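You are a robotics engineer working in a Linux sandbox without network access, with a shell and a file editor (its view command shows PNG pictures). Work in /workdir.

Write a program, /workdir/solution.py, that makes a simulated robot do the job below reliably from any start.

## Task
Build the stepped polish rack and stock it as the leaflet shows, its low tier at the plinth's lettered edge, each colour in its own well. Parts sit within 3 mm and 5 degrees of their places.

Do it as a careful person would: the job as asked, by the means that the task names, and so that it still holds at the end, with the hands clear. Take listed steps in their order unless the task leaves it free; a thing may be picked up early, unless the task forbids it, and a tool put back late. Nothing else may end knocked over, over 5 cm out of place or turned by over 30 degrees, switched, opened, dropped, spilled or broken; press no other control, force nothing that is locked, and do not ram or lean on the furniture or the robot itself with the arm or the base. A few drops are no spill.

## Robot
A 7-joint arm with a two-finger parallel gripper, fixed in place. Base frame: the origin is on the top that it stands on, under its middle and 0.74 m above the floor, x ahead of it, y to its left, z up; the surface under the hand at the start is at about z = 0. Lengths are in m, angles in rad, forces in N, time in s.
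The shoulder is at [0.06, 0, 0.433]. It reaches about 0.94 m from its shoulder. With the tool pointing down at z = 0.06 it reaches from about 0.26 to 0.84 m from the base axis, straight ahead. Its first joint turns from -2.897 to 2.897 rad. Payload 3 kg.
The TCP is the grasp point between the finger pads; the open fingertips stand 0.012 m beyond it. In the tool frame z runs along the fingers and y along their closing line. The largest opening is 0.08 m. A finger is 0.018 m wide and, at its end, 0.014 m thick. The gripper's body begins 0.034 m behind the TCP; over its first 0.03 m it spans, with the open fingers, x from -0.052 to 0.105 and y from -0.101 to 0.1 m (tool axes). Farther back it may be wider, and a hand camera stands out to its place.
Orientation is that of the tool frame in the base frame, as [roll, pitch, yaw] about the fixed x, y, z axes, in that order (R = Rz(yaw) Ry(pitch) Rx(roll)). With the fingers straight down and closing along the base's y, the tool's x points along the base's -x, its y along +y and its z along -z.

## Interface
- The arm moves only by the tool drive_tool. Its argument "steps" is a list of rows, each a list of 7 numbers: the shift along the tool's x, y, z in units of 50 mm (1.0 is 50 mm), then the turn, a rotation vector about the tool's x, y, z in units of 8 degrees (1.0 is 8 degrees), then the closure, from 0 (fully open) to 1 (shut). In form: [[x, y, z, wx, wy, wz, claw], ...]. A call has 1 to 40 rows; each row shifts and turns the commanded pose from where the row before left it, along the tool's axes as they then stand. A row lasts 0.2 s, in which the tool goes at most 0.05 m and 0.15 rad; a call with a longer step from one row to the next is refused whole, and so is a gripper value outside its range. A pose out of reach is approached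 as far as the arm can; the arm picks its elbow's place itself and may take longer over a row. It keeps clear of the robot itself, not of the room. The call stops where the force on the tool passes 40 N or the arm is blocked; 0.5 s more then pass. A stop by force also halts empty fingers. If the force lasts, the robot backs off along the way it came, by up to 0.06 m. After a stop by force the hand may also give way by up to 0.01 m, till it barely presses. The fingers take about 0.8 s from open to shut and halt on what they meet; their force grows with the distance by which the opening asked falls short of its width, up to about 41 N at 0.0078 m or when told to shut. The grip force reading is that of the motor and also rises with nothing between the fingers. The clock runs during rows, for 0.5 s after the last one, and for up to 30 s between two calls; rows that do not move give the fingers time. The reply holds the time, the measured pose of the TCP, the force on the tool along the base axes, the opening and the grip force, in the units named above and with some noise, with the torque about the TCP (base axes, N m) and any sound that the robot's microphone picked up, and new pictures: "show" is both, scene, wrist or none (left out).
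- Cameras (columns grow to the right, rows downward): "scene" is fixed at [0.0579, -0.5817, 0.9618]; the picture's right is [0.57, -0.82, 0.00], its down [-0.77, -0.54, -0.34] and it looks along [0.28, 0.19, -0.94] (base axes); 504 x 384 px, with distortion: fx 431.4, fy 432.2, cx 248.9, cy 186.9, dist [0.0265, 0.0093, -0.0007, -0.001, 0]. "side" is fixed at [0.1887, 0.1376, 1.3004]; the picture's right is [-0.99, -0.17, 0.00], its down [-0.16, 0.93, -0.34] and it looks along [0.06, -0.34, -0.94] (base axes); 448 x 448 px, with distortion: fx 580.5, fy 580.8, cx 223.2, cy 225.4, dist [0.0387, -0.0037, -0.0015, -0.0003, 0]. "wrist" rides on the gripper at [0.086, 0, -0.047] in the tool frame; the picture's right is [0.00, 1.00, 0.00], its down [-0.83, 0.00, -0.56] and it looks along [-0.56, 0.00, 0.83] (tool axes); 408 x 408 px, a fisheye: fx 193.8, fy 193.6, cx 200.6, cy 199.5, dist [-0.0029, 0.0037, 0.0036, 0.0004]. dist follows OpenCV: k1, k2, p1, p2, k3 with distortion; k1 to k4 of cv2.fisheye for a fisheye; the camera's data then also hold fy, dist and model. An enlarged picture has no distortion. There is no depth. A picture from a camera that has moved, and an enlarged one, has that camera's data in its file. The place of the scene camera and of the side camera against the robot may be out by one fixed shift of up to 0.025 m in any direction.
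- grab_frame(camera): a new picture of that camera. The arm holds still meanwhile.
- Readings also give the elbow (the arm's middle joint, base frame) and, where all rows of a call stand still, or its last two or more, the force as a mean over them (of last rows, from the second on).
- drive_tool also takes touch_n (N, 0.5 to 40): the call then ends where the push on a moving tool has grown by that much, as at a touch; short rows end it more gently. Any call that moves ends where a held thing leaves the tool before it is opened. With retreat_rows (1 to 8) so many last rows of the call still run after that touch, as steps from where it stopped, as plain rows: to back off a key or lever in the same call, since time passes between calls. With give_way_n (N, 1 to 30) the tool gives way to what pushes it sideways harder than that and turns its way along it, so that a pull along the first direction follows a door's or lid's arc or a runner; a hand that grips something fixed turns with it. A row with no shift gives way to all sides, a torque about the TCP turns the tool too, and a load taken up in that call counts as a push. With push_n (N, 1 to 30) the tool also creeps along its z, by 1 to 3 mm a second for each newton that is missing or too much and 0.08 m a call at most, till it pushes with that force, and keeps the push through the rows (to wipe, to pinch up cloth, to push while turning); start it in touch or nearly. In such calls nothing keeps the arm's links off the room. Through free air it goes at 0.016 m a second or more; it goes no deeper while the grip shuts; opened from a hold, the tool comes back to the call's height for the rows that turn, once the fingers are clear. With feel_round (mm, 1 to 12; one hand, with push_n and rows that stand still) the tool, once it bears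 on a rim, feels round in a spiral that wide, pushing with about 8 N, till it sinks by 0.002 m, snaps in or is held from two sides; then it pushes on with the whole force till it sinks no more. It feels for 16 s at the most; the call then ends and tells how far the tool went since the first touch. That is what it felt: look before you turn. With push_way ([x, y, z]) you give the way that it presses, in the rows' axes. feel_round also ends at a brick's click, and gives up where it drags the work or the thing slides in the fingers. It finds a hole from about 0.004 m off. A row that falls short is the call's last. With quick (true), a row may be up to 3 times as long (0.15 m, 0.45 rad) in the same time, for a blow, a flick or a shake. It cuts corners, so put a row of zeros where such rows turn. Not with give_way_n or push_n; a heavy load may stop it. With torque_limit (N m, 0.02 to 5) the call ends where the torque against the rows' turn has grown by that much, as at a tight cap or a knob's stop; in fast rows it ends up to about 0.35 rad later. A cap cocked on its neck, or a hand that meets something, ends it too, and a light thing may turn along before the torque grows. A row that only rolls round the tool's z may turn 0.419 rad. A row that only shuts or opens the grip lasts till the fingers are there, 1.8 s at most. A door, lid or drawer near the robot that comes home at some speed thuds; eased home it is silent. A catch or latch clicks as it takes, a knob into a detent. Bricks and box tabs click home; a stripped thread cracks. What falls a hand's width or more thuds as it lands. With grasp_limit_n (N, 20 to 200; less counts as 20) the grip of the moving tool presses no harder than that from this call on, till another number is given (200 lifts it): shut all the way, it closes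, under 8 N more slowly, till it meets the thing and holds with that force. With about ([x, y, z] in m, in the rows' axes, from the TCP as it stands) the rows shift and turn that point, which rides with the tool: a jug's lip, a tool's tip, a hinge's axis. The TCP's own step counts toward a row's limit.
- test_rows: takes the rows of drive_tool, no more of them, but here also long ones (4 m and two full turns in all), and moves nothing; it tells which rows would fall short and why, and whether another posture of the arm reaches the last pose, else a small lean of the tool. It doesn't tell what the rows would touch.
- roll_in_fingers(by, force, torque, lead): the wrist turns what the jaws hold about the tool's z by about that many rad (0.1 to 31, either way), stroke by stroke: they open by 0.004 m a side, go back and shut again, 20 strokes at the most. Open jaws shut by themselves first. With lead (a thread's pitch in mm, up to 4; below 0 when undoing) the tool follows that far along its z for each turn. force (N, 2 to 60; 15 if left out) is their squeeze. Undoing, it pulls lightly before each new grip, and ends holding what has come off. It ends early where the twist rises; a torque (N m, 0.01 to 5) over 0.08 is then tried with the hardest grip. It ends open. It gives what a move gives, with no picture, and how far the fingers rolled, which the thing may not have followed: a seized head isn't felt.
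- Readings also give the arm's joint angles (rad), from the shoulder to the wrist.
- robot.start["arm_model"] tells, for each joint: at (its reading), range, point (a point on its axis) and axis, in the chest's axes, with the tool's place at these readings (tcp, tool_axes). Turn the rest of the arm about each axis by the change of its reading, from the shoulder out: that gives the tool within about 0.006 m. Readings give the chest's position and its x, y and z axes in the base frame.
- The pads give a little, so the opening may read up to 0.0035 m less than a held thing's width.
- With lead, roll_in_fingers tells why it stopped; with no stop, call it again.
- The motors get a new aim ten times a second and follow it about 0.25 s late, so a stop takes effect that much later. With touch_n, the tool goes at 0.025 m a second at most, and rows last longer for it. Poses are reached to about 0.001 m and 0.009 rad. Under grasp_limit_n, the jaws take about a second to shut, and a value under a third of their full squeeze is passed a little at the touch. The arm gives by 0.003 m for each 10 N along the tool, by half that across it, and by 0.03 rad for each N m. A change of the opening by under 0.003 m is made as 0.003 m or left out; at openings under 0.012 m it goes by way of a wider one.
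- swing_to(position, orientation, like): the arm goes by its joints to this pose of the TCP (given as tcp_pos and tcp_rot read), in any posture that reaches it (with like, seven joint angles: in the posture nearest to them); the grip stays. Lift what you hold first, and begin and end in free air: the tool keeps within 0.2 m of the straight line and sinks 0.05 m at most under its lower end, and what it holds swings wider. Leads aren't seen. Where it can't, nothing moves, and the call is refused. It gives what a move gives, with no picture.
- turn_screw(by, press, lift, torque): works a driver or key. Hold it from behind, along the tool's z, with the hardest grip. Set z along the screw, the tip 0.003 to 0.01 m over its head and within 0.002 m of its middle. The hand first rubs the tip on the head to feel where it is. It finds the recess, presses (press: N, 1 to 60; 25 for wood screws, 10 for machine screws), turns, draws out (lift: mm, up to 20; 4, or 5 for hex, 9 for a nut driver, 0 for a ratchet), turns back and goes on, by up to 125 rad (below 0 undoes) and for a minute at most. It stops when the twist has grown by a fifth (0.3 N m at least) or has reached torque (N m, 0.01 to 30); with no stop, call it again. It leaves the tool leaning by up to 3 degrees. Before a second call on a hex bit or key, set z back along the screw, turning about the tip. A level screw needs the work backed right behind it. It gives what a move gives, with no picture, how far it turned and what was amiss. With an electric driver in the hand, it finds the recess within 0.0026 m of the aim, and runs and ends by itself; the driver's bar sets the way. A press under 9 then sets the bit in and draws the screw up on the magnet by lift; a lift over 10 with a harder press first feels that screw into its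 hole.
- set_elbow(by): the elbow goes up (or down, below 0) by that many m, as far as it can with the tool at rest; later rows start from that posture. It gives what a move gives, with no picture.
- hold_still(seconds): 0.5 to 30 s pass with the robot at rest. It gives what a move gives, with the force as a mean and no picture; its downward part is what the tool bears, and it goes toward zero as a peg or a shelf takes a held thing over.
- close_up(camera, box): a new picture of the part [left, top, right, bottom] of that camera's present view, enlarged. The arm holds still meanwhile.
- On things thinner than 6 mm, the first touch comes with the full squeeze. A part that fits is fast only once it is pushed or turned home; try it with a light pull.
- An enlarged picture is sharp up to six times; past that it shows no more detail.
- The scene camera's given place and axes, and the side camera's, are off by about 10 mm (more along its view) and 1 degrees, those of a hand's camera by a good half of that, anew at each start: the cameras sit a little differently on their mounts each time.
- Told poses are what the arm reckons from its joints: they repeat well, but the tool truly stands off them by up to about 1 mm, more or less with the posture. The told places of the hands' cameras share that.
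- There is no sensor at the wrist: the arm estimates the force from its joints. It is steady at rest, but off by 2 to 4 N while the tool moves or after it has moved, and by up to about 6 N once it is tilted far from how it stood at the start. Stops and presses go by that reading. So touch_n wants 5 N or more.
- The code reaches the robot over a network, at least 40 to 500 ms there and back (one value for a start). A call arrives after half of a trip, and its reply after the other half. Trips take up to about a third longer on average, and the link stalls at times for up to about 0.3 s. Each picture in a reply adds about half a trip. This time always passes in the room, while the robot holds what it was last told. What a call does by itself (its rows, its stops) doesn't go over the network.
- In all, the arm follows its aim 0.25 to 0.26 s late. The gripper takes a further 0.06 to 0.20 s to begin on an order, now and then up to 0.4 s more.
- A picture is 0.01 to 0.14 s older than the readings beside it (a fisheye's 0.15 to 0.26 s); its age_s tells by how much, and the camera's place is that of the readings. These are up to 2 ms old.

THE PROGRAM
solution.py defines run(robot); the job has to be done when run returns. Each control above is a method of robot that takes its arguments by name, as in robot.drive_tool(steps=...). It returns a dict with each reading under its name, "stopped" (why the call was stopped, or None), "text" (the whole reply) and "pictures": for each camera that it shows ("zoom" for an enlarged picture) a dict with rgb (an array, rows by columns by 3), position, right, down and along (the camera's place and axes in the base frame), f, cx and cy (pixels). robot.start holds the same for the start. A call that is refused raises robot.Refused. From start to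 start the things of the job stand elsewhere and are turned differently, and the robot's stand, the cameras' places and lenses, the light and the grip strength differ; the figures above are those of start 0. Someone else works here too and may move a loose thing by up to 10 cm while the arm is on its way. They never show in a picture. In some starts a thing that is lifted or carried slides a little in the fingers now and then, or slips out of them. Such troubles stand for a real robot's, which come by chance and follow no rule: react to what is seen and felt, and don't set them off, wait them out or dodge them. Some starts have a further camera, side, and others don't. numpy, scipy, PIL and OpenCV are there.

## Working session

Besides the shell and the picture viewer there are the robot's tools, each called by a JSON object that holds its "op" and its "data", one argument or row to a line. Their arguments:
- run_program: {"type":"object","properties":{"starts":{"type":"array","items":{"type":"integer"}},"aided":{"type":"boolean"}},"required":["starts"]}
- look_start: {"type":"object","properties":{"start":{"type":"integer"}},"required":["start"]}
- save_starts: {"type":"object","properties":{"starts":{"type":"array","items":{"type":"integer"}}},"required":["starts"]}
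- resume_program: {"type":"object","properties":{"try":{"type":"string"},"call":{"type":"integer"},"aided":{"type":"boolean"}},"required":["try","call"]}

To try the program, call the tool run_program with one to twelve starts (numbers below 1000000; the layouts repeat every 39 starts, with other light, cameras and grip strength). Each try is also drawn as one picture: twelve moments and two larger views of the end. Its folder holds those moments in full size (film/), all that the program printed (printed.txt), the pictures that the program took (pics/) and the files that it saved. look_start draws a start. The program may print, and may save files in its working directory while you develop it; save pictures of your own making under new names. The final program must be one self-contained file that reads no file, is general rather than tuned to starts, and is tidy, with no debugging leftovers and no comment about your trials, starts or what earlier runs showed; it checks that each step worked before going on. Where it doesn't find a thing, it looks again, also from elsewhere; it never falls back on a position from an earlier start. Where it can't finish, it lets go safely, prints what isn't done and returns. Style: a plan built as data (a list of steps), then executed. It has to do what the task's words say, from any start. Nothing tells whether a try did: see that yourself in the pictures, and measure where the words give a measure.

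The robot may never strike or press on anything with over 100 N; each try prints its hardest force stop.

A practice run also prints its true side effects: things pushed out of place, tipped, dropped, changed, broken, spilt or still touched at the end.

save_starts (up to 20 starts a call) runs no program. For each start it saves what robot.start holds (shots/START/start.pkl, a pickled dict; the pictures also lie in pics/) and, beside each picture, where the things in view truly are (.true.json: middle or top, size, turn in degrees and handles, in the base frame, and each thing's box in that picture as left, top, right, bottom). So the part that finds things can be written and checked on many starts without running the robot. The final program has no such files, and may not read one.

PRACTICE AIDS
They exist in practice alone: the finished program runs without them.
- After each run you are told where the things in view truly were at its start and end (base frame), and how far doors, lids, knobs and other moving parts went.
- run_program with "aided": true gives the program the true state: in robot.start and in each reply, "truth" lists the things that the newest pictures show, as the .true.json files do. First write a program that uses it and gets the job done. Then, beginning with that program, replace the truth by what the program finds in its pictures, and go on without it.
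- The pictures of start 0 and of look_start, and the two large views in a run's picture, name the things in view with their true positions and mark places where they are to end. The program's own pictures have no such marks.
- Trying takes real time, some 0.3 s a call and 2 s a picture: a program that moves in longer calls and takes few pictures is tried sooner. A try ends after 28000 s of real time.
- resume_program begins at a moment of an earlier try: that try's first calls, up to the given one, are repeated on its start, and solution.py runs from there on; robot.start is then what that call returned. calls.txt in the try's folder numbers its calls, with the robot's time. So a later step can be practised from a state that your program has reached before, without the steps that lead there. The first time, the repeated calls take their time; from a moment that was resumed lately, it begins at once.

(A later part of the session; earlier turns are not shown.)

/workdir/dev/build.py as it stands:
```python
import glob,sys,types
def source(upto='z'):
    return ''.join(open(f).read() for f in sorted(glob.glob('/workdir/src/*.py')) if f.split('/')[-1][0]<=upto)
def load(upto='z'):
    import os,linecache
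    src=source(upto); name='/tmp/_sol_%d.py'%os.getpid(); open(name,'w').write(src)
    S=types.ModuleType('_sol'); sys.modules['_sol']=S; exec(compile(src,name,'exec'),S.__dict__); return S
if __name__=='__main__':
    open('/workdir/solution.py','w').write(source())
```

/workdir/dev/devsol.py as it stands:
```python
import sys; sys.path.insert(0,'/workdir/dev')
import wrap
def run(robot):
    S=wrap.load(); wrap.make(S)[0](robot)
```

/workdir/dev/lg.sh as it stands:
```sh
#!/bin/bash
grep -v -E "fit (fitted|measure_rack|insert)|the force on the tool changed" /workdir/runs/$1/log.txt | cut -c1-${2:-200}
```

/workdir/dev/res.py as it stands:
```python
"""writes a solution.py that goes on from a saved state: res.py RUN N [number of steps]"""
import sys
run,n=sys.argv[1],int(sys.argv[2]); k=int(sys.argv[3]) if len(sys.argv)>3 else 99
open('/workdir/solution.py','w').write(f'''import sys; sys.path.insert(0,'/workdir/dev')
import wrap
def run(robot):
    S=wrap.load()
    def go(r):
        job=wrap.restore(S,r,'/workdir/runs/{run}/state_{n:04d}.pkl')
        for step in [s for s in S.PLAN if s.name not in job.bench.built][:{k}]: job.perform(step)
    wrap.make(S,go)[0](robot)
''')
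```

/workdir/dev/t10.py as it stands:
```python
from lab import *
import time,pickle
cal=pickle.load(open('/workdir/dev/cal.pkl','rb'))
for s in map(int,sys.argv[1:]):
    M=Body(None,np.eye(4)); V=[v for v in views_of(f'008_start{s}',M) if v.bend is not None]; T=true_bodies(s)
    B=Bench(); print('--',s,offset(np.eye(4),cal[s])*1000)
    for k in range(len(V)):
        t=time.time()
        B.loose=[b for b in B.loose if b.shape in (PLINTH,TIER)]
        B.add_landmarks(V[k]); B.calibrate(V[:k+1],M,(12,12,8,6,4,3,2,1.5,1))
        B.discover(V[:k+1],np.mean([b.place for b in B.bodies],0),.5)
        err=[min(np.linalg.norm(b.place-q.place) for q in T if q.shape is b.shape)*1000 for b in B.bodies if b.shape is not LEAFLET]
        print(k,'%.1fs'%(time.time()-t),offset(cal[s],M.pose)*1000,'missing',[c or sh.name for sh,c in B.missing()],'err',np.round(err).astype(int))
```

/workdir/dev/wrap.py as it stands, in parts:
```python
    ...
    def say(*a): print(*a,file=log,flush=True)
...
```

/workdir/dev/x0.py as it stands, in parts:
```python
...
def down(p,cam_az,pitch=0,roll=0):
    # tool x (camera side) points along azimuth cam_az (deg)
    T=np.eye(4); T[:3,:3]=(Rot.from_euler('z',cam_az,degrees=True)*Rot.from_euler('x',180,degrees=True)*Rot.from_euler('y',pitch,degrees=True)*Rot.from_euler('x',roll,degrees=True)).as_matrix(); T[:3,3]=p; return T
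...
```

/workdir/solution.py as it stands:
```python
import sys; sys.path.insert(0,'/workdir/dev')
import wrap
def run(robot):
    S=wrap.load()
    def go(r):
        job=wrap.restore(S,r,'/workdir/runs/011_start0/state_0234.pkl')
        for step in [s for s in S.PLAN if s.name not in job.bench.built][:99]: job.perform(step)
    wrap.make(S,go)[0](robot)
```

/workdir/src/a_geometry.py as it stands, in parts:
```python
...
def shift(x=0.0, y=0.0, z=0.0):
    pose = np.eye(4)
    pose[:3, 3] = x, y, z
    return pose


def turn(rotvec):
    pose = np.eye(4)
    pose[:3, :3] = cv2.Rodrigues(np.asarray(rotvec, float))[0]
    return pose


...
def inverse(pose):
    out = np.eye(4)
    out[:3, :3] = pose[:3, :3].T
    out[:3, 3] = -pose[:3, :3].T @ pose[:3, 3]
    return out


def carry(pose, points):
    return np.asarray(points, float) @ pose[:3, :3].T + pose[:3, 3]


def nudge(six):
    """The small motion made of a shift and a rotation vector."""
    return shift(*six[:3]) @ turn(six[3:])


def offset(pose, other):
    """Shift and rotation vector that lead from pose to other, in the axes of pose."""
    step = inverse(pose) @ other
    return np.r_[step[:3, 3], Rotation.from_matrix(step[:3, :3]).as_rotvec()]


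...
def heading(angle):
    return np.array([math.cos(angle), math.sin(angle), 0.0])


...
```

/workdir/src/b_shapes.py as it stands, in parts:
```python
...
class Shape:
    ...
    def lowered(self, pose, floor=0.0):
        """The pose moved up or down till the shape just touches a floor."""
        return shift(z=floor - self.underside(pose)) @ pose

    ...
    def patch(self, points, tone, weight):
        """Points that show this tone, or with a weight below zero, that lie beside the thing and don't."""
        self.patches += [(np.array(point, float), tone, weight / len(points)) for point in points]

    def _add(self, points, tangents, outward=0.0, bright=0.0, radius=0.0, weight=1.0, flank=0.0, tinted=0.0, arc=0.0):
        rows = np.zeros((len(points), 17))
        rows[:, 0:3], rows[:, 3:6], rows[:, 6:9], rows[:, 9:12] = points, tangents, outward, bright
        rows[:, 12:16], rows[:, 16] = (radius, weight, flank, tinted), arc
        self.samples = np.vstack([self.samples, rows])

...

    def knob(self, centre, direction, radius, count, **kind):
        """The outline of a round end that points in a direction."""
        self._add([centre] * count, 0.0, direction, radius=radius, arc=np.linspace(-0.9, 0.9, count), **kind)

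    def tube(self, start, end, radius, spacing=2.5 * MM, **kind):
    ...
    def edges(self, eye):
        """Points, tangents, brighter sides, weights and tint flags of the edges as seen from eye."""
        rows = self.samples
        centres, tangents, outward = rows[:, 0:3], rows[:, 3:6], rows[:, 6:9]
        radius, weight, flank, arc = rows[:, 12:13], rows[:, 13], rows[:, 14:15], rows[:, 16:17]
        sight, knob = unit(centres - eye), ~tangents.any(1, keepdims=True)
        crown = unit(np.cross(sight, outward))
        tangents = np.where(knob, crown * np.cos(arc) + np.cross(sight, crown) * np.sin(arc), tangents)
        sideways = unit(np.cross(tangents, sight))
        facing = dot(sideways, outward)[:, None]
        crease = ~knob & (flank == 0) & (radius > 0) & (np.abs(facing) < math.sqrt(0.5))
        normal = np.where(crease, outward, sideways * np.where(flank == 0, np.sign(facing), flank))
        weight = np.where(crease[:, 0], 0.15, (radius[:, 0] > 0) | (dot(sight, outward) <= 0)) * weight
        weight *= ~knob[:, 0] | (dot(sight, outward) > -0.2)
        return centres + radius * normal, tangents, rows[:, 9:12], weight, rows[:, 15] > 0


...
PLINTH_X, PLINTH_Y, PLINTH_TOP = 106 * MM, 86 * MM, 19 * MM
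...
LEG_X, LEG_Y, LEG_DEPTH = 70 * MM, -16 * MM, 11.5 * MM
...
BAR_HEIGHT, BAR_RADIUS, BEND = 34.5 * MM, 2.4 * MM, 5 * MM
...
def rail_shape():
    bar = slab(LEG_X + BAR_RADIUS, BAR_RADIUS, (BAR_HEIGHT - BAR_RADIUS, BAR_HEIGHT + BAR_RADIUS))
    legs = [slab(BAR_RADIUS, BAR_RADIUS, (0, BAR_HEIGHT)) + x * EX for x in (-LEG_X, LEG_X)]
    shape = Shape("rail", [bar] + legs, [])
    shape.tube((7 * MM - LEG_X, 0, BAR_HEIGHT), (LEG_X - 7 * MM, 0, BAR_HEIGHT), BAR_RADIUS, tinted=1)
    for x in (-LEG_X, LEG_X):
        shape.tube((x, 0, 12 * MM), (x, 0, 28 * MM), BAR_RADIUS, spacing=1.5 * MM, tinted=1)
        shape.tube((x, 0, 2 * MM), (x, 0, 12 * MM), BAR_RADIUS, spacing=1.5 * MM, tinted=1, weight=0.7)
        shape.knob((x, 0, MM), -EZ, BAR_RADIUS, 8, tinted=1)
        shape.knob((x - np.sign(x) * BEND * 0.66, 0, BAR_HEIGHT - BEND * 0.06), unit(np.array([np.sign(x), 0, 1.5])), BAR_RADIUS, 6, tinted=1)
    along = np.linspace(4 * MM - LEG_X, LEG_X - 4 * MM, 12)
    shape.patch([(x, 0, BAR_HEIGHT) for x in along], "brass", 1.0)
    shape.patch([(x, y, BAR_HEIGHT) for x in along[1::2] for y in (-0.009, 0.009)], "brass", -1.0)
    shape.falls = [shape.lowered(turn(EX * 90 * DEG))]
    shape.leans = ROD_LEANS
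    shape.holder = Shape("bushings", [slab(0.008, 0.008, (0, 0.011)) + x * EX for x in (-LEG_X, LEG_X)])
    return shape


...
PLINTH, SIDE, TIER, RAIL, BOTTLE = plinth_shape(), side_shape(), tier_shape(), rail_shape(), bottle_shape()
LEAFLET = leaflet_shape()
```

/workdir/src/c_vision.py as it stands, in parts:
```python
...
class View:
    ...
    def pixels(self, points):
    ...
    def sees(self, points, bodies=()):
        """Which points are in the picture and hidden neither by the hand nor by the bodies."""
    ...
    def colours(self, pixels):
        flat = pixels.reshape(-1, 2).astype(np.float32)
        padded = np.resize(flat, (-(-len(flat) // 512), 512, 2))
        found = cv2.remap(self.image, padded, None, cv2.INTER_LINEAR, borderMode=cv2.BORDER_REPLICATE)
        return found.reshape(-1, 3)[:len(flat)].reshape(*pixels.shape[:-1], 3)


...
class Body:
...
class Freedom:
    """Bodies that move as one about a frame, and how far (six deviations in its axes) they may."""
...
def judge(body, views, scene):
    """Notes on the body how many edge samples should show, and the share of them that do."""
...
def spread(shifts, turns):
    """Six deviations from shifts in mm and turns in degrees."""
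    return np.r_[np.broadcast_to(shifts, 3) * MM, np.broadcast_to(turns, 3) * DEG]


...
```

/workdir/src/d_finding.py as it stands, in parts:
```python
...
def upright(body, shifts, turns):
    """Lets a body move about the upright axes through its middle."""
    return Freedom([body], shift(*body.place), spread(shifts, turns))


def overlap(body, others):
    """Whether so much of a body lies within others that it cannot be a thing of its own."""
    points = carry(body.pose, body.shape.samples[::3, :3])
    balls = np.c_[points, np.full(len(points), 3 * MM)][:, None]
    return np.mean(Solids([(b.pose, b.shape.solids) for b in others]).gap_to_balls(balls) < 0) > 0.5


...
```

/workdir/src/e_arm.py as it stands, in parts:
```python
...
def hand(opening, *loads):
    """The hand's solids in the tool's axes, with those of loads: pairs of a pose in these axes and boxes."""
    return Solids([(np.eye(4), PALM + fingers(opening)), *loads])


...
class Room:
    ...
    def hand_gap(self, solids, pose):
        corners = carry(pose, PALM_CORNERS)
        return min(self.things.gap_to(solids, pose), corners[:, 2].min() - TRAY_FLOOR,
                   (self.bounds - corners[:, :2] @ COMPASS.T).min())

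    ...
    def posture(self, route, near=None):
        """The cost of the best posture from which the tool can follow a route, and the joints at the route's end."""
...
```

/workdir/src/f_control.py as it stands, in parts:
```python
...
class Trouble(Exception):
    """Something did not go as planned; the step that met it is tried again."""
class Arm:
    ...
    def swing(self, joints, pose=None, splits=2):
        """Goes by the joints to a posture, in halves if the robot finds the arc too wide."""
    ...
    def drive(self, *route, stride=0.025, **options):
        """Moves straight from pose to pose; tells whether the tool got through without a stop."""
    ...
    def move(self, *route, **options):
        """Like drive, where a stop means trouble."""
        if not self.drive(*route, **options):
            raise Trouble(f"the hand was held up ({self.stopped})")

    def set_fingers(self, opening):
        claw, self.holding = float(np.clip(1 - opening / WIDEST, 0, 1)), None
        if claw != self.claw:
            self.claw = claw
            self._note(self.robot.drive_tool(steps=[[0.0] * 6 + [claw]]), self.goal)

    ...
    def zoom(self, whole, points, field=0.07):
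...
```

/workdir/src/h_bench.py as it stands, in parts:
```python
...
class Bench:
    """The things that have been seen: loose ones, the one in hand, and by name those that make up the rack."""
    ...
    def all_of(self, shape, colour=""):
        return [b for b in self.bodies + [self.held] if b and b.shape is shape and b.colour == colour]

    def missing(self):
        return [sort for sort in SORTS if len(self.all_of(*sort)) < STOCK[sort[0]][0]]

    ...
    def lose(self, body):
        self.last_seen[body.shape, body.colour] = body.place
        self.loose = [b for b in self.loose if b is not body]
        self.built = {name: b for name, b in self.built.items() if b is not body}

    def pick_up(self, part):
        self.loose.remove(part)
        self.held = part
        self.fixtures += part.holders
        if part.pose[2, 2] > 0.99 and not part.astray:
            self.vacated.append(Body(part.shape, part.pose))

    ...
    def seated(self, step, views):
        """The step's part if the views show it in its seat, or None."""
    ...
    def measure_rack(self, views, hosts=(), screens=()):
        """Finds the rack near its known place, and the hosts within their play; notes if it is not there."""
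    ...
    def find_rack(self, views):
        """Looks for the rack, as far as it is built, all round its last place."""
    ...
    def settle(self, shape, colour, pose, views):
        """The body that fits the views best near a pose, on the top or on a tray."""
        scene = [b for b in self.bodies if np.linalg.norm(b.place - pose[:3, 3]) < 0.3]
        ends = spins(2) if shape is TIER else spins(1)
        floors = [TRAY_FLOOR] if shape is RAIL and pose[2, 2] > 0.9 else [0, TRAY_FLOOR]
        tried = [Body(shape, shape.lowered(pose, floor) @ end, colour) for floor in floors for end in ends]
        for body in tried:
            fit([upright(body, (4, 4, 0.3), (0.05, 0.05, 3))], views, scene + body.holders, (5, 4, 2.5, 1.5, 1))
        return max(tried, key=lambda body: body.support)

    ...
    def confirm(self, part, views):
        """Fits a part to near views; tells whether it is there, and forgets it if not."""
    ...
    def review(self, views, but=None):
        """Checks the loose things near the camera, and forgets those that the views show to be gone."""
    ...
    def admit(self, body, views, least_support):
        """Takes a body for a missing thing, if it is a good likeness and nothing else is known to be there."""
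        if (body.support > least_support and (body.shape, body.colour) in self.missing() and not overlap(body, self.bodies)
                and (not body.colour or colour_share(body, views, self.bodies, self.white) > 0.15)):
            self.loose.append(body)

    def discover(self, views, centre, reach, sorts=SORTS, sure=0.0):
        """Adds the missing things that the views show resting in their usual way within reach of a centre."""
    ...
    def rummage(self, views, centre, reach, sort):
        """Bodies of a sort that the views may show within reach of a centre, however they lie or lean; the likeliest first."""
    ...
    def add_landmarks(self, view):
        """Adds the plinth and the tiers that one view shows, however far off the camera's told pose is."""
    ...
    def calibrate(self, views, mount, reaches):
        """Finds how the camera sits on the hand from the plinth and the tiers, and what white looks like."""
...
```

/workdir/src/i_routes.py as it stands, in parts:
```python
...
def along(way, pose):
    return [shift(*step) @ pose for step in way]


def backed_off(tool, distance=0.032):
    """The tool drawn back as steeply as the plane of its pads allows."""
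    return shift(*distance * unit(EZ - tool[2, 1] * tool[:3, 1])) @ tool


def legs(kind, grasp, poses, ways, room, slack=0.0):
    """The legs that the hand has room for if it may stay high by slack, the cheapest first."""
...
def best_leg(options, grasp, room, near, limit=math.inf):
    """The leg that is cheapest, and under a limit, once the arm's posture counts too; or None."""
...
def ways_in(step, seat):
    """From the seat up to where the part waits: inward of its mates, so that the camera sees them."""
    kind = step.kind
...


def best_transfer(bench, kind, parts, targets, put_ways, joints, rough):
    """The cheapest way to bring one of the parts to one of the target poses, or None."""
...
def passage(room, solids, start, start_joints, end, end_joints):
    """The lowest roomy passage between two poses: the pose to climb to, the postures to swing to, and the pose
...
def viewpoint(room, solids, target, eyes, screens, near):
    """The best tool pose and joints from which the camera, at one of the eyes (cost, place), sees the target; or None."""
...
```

```bash
cd /workdir; python3 - <<'EOF'
p='src/b_shapes.py'; s=open(p).read()
s=s.replace('''    def knob(self, centre, direction, radius, count, **kind):
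        """The outline of a round end that points in a direction."""
        self._add([centre] * count, 0.0, direction, radius=radius, arc=np.linspace(-0.9, 0.9, count), **kind)
''','''    def knob(self, centre, direction, radius, count, limit, **kind):
        """The outline of something round that points in a direction; it counts unless the sight runs more than limit that way."""
        self._add([centre] * count, 0.0, direction, radius=radius, flank=limit, arc=np.linspace(-0.7, 0.7, count), **kind)
''')
s=s.replace('''        normal = np.where(crease, outward, sideways * np.where(flank == 0, np.sign(facing), flank))
        weight = np.where(crease[:, 0], 0.15, (radius[:, 0] > 0) | (dot(sight, outward) <= 0)) * weight
        weight *= ~knob[:, 0] | (dot(sight, outward) > -0.2)
''','''        normal = np.where(crease, outward, sideways * np.where(knob | (flank == 0), np.sign(facing), flank))
        away = dot(sight, outward)[:, None]
        weight = weight * np.where(crease, 0.15, np.where(knob, (away > -0.2) & (away < flank), (radius > 0) | (away <= 0)))[:, 0]
''')
s=s.replace("crease = ~knob & (flank == 0)","crease = (flank == 0)")
a=s.index("        shape.knob((x, 0, MM)"); b=s.index("    along = np.linspace(4 * MM - LEG_X")
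s=s[:a]+'''        shape.knob((x, 0, MM), -EZ, BAR_RADIUS, 8, 1.1, tinted=1)
        for angle in np.arange(5, 90, 20) * DEG:
            spoke = np.array([np.sign(x) * math.cos(angle), 0, math.sin(angle)])
            shape.knob((x - np.sign(x) * BEND, 0, BAR_HEIGHT - BEND) + BEND * spoke, spoke, BAR_RADIUS, 5, 0.2, tinted=1, weight=1.5)
'''+s[b:]
s=s.replace('''    shape.falls = [shape.lowered(turn(EX * 90 * DEG))]
''','''    for reach, weight in ((-2 * MM, 0.2), (7 * MM, -0.2)):
        shape.patch([(sign * (LEG_X + reach), 0, BAR_HEIGHT) for sign in (1, -1)], "brass", weight)
    shape.falls = [shape.lowered(turn(EX * 90 * DEG))]
''')
open(p,'w').write(s)
p='src/h_bench.py'; s=open(p).read()
s=s.replace("ends = spins(2) if shape is TIER else spins(1)\n        floors","ends = spins(2) if shape is TIER else [shift(x) for x in (0, -0.006, 0.006)] if shape is RAIL else spins(1)\n        floors")
open(p,'w').write(s)
EOF
cat > src/j_scout.py <<'EOF'


# ---------------------------------------------------------------- getting about and looking round

def lettering(plinth, sign, view):
    """How much more upright strokes show in the middle of one of the plinth's long faces than beside it."""
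    xs, zs = np.arange(-0.04, 0.04, 0.2 * MM), np.arange(0.005, 0.0145, 0.5 * MM)
    points = carry(plinth.pose, np.stack(np.meshgrid(xs, [sign * PLINTH_Y], zs), -1)[0])
    face = np.log(view.colours(view.pixels(points)).mean(2) + 8)
    strokes = (ndimage.gaussian_filter(face, (1.5, 2)) - ndimage.gaussian_filter(face, (10, 2))) ** 2
    seen = view.sees(points.reshape(-1, 3)).reshape(face.shape).all(1)
    middle, beside = seen & (np.abs(xs) < 0.012), seen & (np.abs(xs) > 0.022)
    return math.sqrt(strokes[middle].mean() / strokes[beside].mean()) if min(middle.sum(), beside.sum()) > 40 else None


class Scout:
    """Takes the hand and its camera about the work place, and keeps the bench's picture of it true."""

    def __init__(self, robot):
        self.arm, self.bench = Arm(robot), Bench()
        self.bench.ground.append(self.arm.pose[:3, 3])
        self.grasp = None

    def solids(self):
        loads = [(inverse(self.grasp.pose), self.bench.held.shape.solids)] if self.bench.held else []
        return hand(self.arm.opening, *loads)

    def look(self, points=(), field=0.07):
        """Pictures of the surroundings, in which a held part counts as a screen."""
        views = self.arm.look(points, field)
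        for view in views if self.bench.held else []:
            view.screens.append((view.tool @ inverse(self.grasp.pose), self.bench.held.shape.solids, -2 * MM))
        return views

    def travel(self, pose, joints):
        arm = self.arm
        here, stops, there = passage(self.bench.room(), self.solids(), arm.goal, arm.joints, pose, joints)
        arm.move(here)
        if not (all(arm.swing(stop) for stop in stops[:-1]) and arm.swing(stops[-1], there)):
            raise Trouble(f"the arm was held up ({arm.stopped})")
        arm.move(pose)

    def overlook(self, place):
        """Takes the camera high over a place and looks down."""
        azimuth, radius = math.atan2(*(place - SHOULDER)[1::-1]), np.linalg.norm((place - SHOULDER)[:2])
        spot = SHOULDER * (1, 1, 0) + np.clip(radius, 0.33, 0.6) * heading(azimuth) + 0.32 * EZ
        pose = aim(spot, azimuth + math.pi, 20 * DEG)
        joints = self.bench.room().posture([pose], self.arm.joints)[1]
        if joints is None:
            return []
        self.travel(pose, joints)
        return self.look()

    def peer(self, target, eyes, points=(), field=0.07, screens=()):
        """Looks at a target from the best of the eyes (cost, place) that the camera can get to."""
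        spot = viewpoint(self.bench.room(), self.solids(), target, eyes, screens, self.arm.joints)
        if spot is None:
            return []
        self.travel(*spot)
        return self.look(points, field)

    def circle_round(self, place, height, count, points=(), field=0.07):
        """Looks at a place from that many sides, from about that height or more."""
        views = []
        for azimuth in np.arange(count) * 2 * math.pi / count + math.atan2(*(place - SHOULDER)[1::-1]) + math.pi / 2:
            eyes = [(12 * up + abs(swerve) + 20 * (0.08 - out), place * (1, 1, 0) + out * heading(azimuth + swerve) + (height + up) * EZ)
                    for up in (0, 0.05, 0.11) for swerve in (0, 0.6, -0.6) for out in (0.08, 0.04)]
            views += self.peer(place, eyes, points, field)
        return views

    # ---- the first look round

    def survey(self):
        bench, views, visited = self.bench, [], []
        place = bench.ground[0]
        while place is not None:
            visited.append(place)
            views += self.overlook(place)
            bench.loose = [b for b in bench.loose if b.shape in (PLINTH, TIER)]
            bench.add_landmarks(views[-1])
            bench.calibrate(views, self.arm.mount, (12, 12, 8, 6, 4, 3, 2, 1.5, 1))
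            bench.discover(views, np.mean(visited, 0), 0.62)
            bench.ground += [b.place for b in bench.bodies if b.shape in (PLINTH, TIER)]
            place = self.next_outlook(visited)
        return views

    def next_outlook(self, visited):
        def remoteness(place):
            return min(np.linalg.norm((place - other)[:2]) for other in visited)

        places = [b.place for b in self.bench.bodies if b.shape is not LEAFLET]
        for group in ([PLINTH], [TIER, SIDE], [RAIL, BOTTLE]):
            known = [b.place for b in self.bench.bodies if b.shape in group]
            if known and remoteness(np.median(known, 0)) > 0.12 and len(visited) < 6:
                self.bench.ground.append(np.median(known, 0))
                return np.median(known, 0)
        if self.bench.missing():
            fan = [SHOULDER * (1, 1, 0) + radius * heading(azimuth * DEG) for radius in (0.33, 0.5) for azimuth in range(-105, 106, 15)]
            fan = [p for p in fan if remoteness(p) > 0.15 and min(np.linalg.norm((p - q)[:2]) for q in places + visited[:1]) < 0.2]
            return min(fan, key=remoteness, default=None) if len(visited) < 9 else None
        return None

    def find_front(self, views):
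        """Turns the plinth's axes so that its lettered face is the front."""
        bench = self.bench
        plinth = bench.all_of(PLINTH)[0]
        marks = {}
        for sign in (-1, 1):
            face = carry(plinth.pose, (0, sign * PLINTH_Y, PLINTH_TOP / 2))
            eyes = [(cost + abs(x) * 5, carry(plinth.pose, (x, sign * (PLINTH_Y + out), up))) for x in (0, -0.06, 0.06)
                    for cost, out, up in ((0, 0.09, 0.17), (0.3, 0.11, 0.22), (0.6, 0.06, 0.16), (1.2, 0.06, 0.21), (2, 0.04, 0.16))]
            near = self.peer(face, eyes, [face], 0.09, [b for b in bench.bodies if b is not plinth])
            if near:
                views += near
                bench.calibrate(views, self.arm.mount, (6, 4, 3, 2, 1.5, 1, 0.7))
                marks[sign] = lettering(plinth, sign, views[-1])
        say("lettering", marks)
        votes = sum(sign * math.log(mark / 1.8) for sign, mark in marks.items() if mark)
        if votes > 0:
            plinth.pose = plinth.pose @ turn(EZ * math.pi)
        bench.loose = [b for b in bench.loose if b.shape in (PLINTH, TIER)]
        bench.discover(views, plinth.place, 0.62)
        bench.loose.remove(plinth)
        bench.built["plinth"] = plinth
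        bench.ground += [point for b in bench.bodies if b.shape is not LEAFLET for point in carry(b.pose, b.shape.corners)]

    # ---- finding things again

    def search_rack(self):
        bench = self.bench
        views = self.circle_round(bench.built["plinth"].place, 0.38, 3)
        bench.find_rack(views)
        if bench.rack_lost:
            raise Trouble("the rack is not to be seen")
        bench.review(views)

    def search(self, step):
        """Looks for a step's part round its last place, however it may lie there, and then everywhere."""
        bench, sort = self.bench, step.sort
        place = bench.last_seen.get(sort, bench.built["plinth"].place) * (1, 1, 0.5)
        views = self.circle_round(place, 0.26, 3)
        if np.linalg.norm((place - bench.built["plinth"].place)[:2]) < 0.2:
            bench.find_rack(views)
            if self.note_seated(step, views):
                return
        bench.review(views)
        bench.discover(views, place, 0.3, sure=0.7)
        if sort in bench.missing():
            self.examine(bench.rummage(views, place, 0.13, sort), views)
        if sort in bench.missing():
            known = np.array([b.place for b in bench.bodies + bench.vacated if b.shape is not LEAFLET])
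            for spot in (known[known[:, 1].argmin()], bench.built["plinth"].place, known[known[:, 1].argmax()]):
                views += self.overlook(spot)
            bench.review(views)
            bench.discover(views, place, 0.62)
        if sort in bench.missing():
            self.examine(bench.rummage(views, place, 0.3, sort), views)
        if sort in bench.missing():
            raise Trouble("the part is not to be seen")

    def examine(self, guesses, views):
        """Takes a closer look at the likeliest guesses, and admits the first that stands it."""
        bench = self.bench
        for _ in range(2):
            say("   guesses", [(np.round(b.place * 1000), round(b.support, 2), round(b.evidence)) for b in guesses[:6]])
            if not guesses or guesses[0].support < 0.35:
                return
            place, shape = guesses[0].place, guesses[0].shape
            alike = [b for b in guesses if np.linalg.norm(b.place - place) < 0.04]
            guesses = [b for b in guesses if b not in alike]
            bench.fixtures.append(alike[0])
            try:
                near = self.circle_round(place, place[2] + 0.16, 2, [place], 2.2 * np.abs(shape.corners - shape.middle).max())
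            finally:
                bench.fixtures.remove(alike[0])
            for body in alike[:8]:
                fit([upright(body, 4, 8)], views + near, bench.bodies, (4, 2.5, 1.5, 1, 0.7))
                judge(body, near, bench.bodies + [body])
                body.views = tuple(near)
            best = max(alike[:8], key=lambda body: body.support * body.evidence / (body.evidence + 40))
            say("   examined", best.place * 1000, best.pose[2, :3], "%.2f %.0f" % (best.support, best.evidence))
            bench.admit(best, views + near, 0.45)
            if best in bench.loose:
                return

    def note_seated(self, step, views):
        """Counts a step as done if the views show its part in its seat."""
        part = None if self.bench.rack_lost else self.bench.seated(step, views)
        if part:
            self.bench.built[step.name] = part
        return part is not None
EOF
cat > src/k_job.py <<'EOF'


# ---------------------------------------------------------------- the job

TOUCH = 7
ATTEMPTS, ROUNDS = 6, 3
PECKS = [(0, 0), (0, 0), (0.7, 0), (-0.7, 0), (0, 0.7), (0, -0.7)]
SETTING_DOWN = [(0, [0 * EZ, 0.025 * EZ, 0.045 * EZ])]


class Job(Scout):
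    """Carries out the steps of the plan."""

    def __init__(self, robot):
        super().__init__(robot)
        self.taken = None

    # ---- handling one part

    def take(self, kind, transfer):
        arm, bench, part, grasp = self.arm, self.bench, transfer.part, transfer.grasp
        part.pose = transfer.take.pose
        arm.set_fingers(grasp.opening)
        self.travel(along(transfer.take.way, part.pose @ grasp.pose)[-1], transfer.take.joints)
        views = arm.look(carry(part.pose, kind.marks), 0.08)
        if not bench.confirm(part, views):
            raise Trouble("the part is not where it was")
        bench.review(views[:1], part)
        route = along(transfer.take.way, part.pose @ grasp.pose)
        if bench.room(part).hand_gap(hand(grasp.opening), route[0]) < -MM:
            raise Trouble("the part has shifted")
        arm.move(backed_off(route[0]))
        arm.drive(route[0], stride=0.005, touch_n=TOUCH)
        if gap(arm.pose, route[0])[0] > 0.003:
            bench.balks.append(route[0])
            raise Trouble("the fingers met something")
        arm.set_fingers(0)
        if not max(grasp.width - 0.006, 0.0007) < arm.opening < grasp.width + 0.003:
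            bench.balks.append(route[0])
            arm.set_fingers(grasp.opening)
            raise Trouble("the fingers did not close on the part")
        bench.pick_up(part)
        self.grasp, self.taken, arm.holding = replace(grasp), grasp.pose, arm.opening
        arm.move(route[1], stride=0.006)
        arm.move(route[2])

    def measure_grip(self, kind, points=()):
        """Finds how the part sits in the fingers, however it has slid; gives the views, which also cover the points.
        The pads centre the part, so what it seems to lie off their middle goes into the camera's calibration."""
        arm, bench, part = self.arm, self.bench, self.bench.held
        views = arm.look()
        tool = views[0].tool

        def slip_of(pose):
            return offset(np.eye(4), inverse(tool) @ pose @ self.taken)

        def fitted(pose, reaches):
            body = Body(part.shape, tool @ nudge(slip_of(pose) * (1, 0, 1, 0, 1, 0)) @ inverse(self.taken))
            fit([Freedom([body], tool, spread((2.5, 0.7, 2.5), (kind.play[0], 2.5, kind.play[1])))], views, bench.bodies, reaches)
            return body

        tried = [(-0.002 * slide - 0.005 * abs(twist),
                  fitted(backed_off(tool, -slide * MM) @ turn(EY * twist * DEG) @ inverse(self.grasp.pose), (4, 2.5, 1.5)))
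                 for slide in range(0, 25, 6) for twist in (0, -4, 4, -8, 8)]
        pose = max(tried, key=lambda pair: pair[0] + pair[1].support)[1].pose
        views += arm.zoom(views[0], [*carry(pose, kind.marks), *points])
        body = fitted(pose, (4, 2.5, 1.5, 1, 0.7))
        aside = slip_of(body.pose)[1] * (body.support > 0.7)
        arm.mount.pose = shift(x=-aside) @ arm.mount.pose
        part.pose, part.support = shift(*-aside * tool[:3, 1]) @ body.pose, body.support
        self.grasp.pose = inverse(part.pose) @ tool
        return views

    def lower(self, goal, clearance):
        """Brings the tool over a goal and down till the part touches, or the hand nearly does;
        tells how far short of the goal it stays."""
        arm, room, bare = self.arm, self.bench.room(), hand(self.arm.opening)
        over = shift(z=clearance) @ goal
        arm.move(shift(z=max(0, arm.goal[2, 3] - over[2, 3])) @ over, over, stride=0.008)
        ends = [shift(z=z) @ goal for z in np.arange(-0.006, clearance, 0.5 * MM)]
        arm.drive(next((end for end in ends if room.hand_gap(bare, end) > 0.7 * MM), over), stride=0.003, touch_n=TOUCH)
        return arm.pose[2, 3] - goal[2, 3]

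    def let_go(self):
        """Opens the fingers and draws them back; the part counts as lost till it is seen again."""
        self.arm.set_fingers(self.grasp.opening)
        self.give_up_part()
        self.arm.move(backed_off(self.arm.goal), stride=0.01)

    def give_up_part(self):
        bench = self.bench
        bench.held.pose = self.arm.pose @ inverse(self.grasp.pose)
        bench.lose(bench.held)
        bench.held = None

    def set_down(self, kind, leg):
        part = self.bench.held
        self.travel(along(leg.way, leg.pose @ self.grasp.pose)[-1], leg.joints)
        self.measure_grip(kind)
        self.lower(leg.pose @ self.grasp.pose, 0.02 if part.shape.holder else 0.012)
        self.let_go()
        self.bench.loose.append(Body(part.shape, leg.pose, part.colour, astray=leg.pose[2, 2] < 0.9))

    def insert(self, step, leg):
        arm, bench, kind, part = self.arm, self.bench, step.kind, self.bench.held
        twin = inverse(bench.seat(step)) @ leg.pose
        self.travel(along(leg.way, leg.pose @ self.grasp.pose)[-1], leg.joints)
        for peck in PECKS:
            mouths = [carry(bench.built[host].pose, point) + kind.depth * EZ for host, point, _ in step.mates]
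            bench.measure_rack(self.measure_grip(kind, mouths), step.hosts, [part])
            if bench.rack_lost:
                raise Trouble("the rack is not where it was")
            goal = bench.seat(step) @ shift(*np.array(peck) * MM) @ twin @ self.grasp.pose
            if self.lower(goal, kind.depth + 0.005) < kind.depth / 2:
                break
            arm.move(shift(z=0.006) @ arm.goal, stride=0.004)
        else:
            raise Trouble("the part does not go in")
        self.let_go()
        arm.move(shift(z=0.02) @ arm.goal)
        views = arm.look()
        bench.measure_rack(views, step.hosts, [part])
        if not self.note_seated(step, views):
            raise Trouble("the part does not sit right")

    # ---- working through the plan

    def resting_places(self, kind, part):
        """Poses in which a part can be set down, the better group first."""
        spots = [b.pose for b in self.bench.vacated if b.shape is kind.shape or (b.shape is TIER and kind is BOTTLES)]
        upright_ones = [spot @ end for spot in spots for end in (spins(2) if kind is TIERS else spins(1))]
        on_end = [TIER.lowered(spot @ spin @ turn(EY * angle * DEG), spot[2, 3])
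                  for spot in spots for spin in spins(4) for angle in (90, -90) if kind is TIERS and abs(part.pose[2, 0]) < 0.9]
        others = [b for b in self.bench.bodies if b is not part]
        return [[pose for pose in poses if not overlap(Body(kind.shape, pose), others)] for poses in (upright_ones, on_end)]

    def go_on_with_held(self, step):
        """Fits the part that is still in the hand, or else sets it down."""
        bench, kind = self.bench, step.kind
        seat, room = bench.seat(step), bench.room()
        choices = [([] if self.grasp.rough else [seat], ways_in(step, seat))]
        for poses, ways in choices + [(poses, SETTING_DOWN) for poses in self.resting_places(kind, bench.held)]:
            options = legs(kind, self.grasp, [pose @ twin for pose in poses for twin in kind.twins], ways, room, SLACK)
            leg = best_leg(options, self.grasp, room, self.arm.joints)
            if leg:
                return self.set_down(kind, leg) if ways is SETTING_DOWN else self.insert(step, leg)
        raise Trouble("there is no place for the part")

    def attempt(self, step):
        """Brings the step's part a stage further: into the rack, or to where it can be taken better."""
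        arm, bench, kind = self.arm, self.bench, step.kind
        if bench.rack_lost:
            self.search_rack()
        if bench.held:
            return self.go_on_with_held(step)
        if step.sort in bench.missing():
            return self.search(step)
        parts = [b for b in bench.loose if (b.shape, b.colour) == step.sort]
        parts = [b for b in parts if b.astray] or parts
        seat = bench.seat(step)
        direct = best_transfer(bench, kind, parts, [seat], ways_in(step, seat), arm.joints, rough=False)
        if direct:
            self.take(kind, direct)
            return self.insert(step, direct.put)
        for places in self.resting_places(kind, parts[0]):
            relay = best_transfer(bench, kind, parts, places, SETTING_DOWN, arm.joints, rough=True)
            if relay:
                self.take(kind, relay)
                return self.set_down(kind, relay.put)
        raise Trouble("there is no way to take the part")

    def recover(self):
        if self.bench.held and self.arm.holding is None:
            self.give_up_part()
        self.arm.drive(backed_off(self.arm.goal, 0.03), stride=0.01, touch_n=2 * TOUCH)

    def perform(self, step):
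        troubles = 0
        for _ in range(3 * ATTEMPTS):
            if step.name in self.bench.built or troubles == ATTEMPTS:
                break
            try:
                self.attempt(step)
            except Trouble as trouble:
                print(f"{step.name}: {trouble}")
                troubles += 1
                self.recover()


def run(robot):
    job = Job(robot)
    job.find_front(job.survey())
    for step in PLAN:
        if all(name in job.bench.built for name in step.needs):
            job.perform(step)
            if job.bench.held:
                break
    print("not done:", [step.name for step in PLAN if step.name not in job.bench.built])
EOF
cd dev; sed -i 's/B.bodies\],0),.5)/B.bodies],0),.62)/' t10.py; export OMP_NUM_THREADS=1 OPENBLAS_NUM_THREADS=1;  (timeout 500 python3 t10.py 9 12 > /tmp/a.txt 2>&1 &  timeout 500 python3 t10.py 16 10 > /tmp/b.txt 2>&1; wait); cat /tmp/a.txt /tmp/b.txt | cut -c1-220; python3 res.py 011_start0 234
```

```text
-- 9 [ 1.98 -3.04 -9.48 -0.69 -4.26 -1.19]
0 11.9s [-1.09  3.84  1.   -1.1  -3.67  0.2 ] missing ['rail', 'red', 'orange', 'pink'] err [ 5  4  5  5  4  4  6 46 60 32  4 55]
1 15.1s [-0.3   0.79 -0.14  0.44 -2.59  1.64] missing ['rail', 'red', 'orange', 'pink'] err [  1   1   3   2   1   1 521   3  44  57  31   2  55]
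2 18.7s [-0.53 -0.79 -0.8  -0.38 -0.43  2.13] missing ['rail'] err [  2   2   3   2   1   2 521   3   4   2  12  54   3   3 136  47]
3 22.8s [ 0.5   0.54 -0.7   2.43  1.87 -2.62] missing [] err [  1   2   3   2   2   2   2   2   2   0   1   1   1  56   1   0 121  60]
-- 12 [ -3.41  -1.88  12.47 -11.46  -1.29   1.96]
0 11.2s [ 2.89 -0.93  0.95  1.18 -3.93 -1.91] missing ['rail', 'red', 'orange', 'yellow', 'green', 'teal', 'blue', 'purple', 'pink'] err [  2   3   2   2   3   3 387 509]
1 14.5s [ 2.05 -0.41  0.15 -1.   -1.13 -3.83] missing ['rail', 'red', 'orange', 'green', 'pink', 'black'] err [ 2  3  2  2  2  3 12  2  2  4]
2 17.3s [-0.05 -1.38 -0.63 -0.27  0.87 -2.11] missing ['rail', 'orange', 'green', 'black'] err [  2   3   2   2   2   3   2  11   1   1  42 109]
3 22.0s [ 0.34 -0.34 -0.87  2.01  1.63 -2.72] missing [] err [  2   3   3   2   2   3   7   3   3   1   1   1   8   1   1   1 108  77]
-- 16 [-1.4  -8.67 -9.79 -4.58  3.22  8.11]
0 11.8s [ 2.03  9.03  4.86  4.58 -4.5  -7.41] missing ['rail', 'red', 'orange', 'green', 'blue', 'purple', 'pink'] err [ 10   8   9   9   8  13  13  26 464]
1 14.9s [ 2.87  2.3   1.24  2.21 -1.16 -6.44] missing ['rail', 'green', 'pink'] err [ 4  3  3  2  3  3 15  7  6  5  7 31 78]
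2 18.7s [ 0.62 -0.07 -0.21  0.58  0.68 -2.24] missing ['green'] err [  1   2   1   1   1   2   4   4   6   0   2   1   1   2  31 126  74]
3 22.6s [ 0.8   1.23 -0.32  3.64  0.9  -2.25] missing [] err [  1   2   2   2   1   2   3   4   7   0   2   1   1   1   2   1 126  75]
-- 10 [ 6.97 -0.36 -3.33 15.27 -7.33  4.15]
0 12.9s [-7.19  1.07 -0.42 -4.02  3.94 -4.62] missing ['tier', 'side'] err [ 6  5  4  6 13 12  7 13  9 10  7 53 74]
1 15.6s [-1.18  1.28  0.09  2.65 -0.29  3.11] missing [] err [ 1  2  2  2  1  1  1  1  1  9  9  2  8  2  1  2 52 78]
2 19.2s [-0.    1.05 -0.32  1.48  0.1  -0.03] missing [] err [ 0  2  2  2  1  1  3  2  6  1  1  1  2  1  1  2 50 79]
3 23.3s [ 0.16  1.14 -0.27  1.76  0.31 -0.84] missing [] err [ 0  1  1  1  1  1  3  2  1  1  2  1  2  1  1  2 50 79]
```

```bash
cd /workdir && ls && wc -l src/* dev/* && cat solution.py && cat dev/wrap.py dev/res.py dev/lg.sh dev/build.py dev/devsol.py
```

```text
dev
pics
runs
shots
solution.py
src
start0
view
     82 src/a_geometry.py
    228 src/b_shapes.py
    253 src/c_vision.py
    128 src/d_finding.py
    233 src/e_arm.py
     85 src/f_control.py
    131 src/g_plan.py
    221 src/h_bench.py
    194 src/i_routes.py
    191 src/j_scout.py
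    198 src/k_job.py
      0 dev/__pycache__
      9 dev/build.py
      1 dev/cal.pkl
      4 dev/devsol.py
     57 dev/dims.py
     60 dev/dims2.py
     24 dev/lab.py
      2 dev/lg.sh
     12 dev/mont.py
     12 dev/res.py
     31 dev/show.py
     11 dev/t1.py
     13 dev/t10.py
     49 dev/t11.py
     12 dev/t12.py
     20 dev/t13.py
      8 dev/t14.py
     16 dev/t15.py
     12 dev/t16.py
     13 dev/t17.py
     16 dev/t18.py
     13 dev/t19.py
     19 dev/t2.py
     11 dev/t20.py
      8 dev/t21.py
     20 dev/t3.py
     18 dev/t4.py
     20 dev/t5.py
     31 dev/t6.py
     21 dev/t7.py
     21 dev/t8.py
     20 dev/t9.py
     54 dev/util.py
     75 dev/wrap.py
     27 dev/x0.py
   2684 totalwc: dev/__pycache__: Is a directory
```

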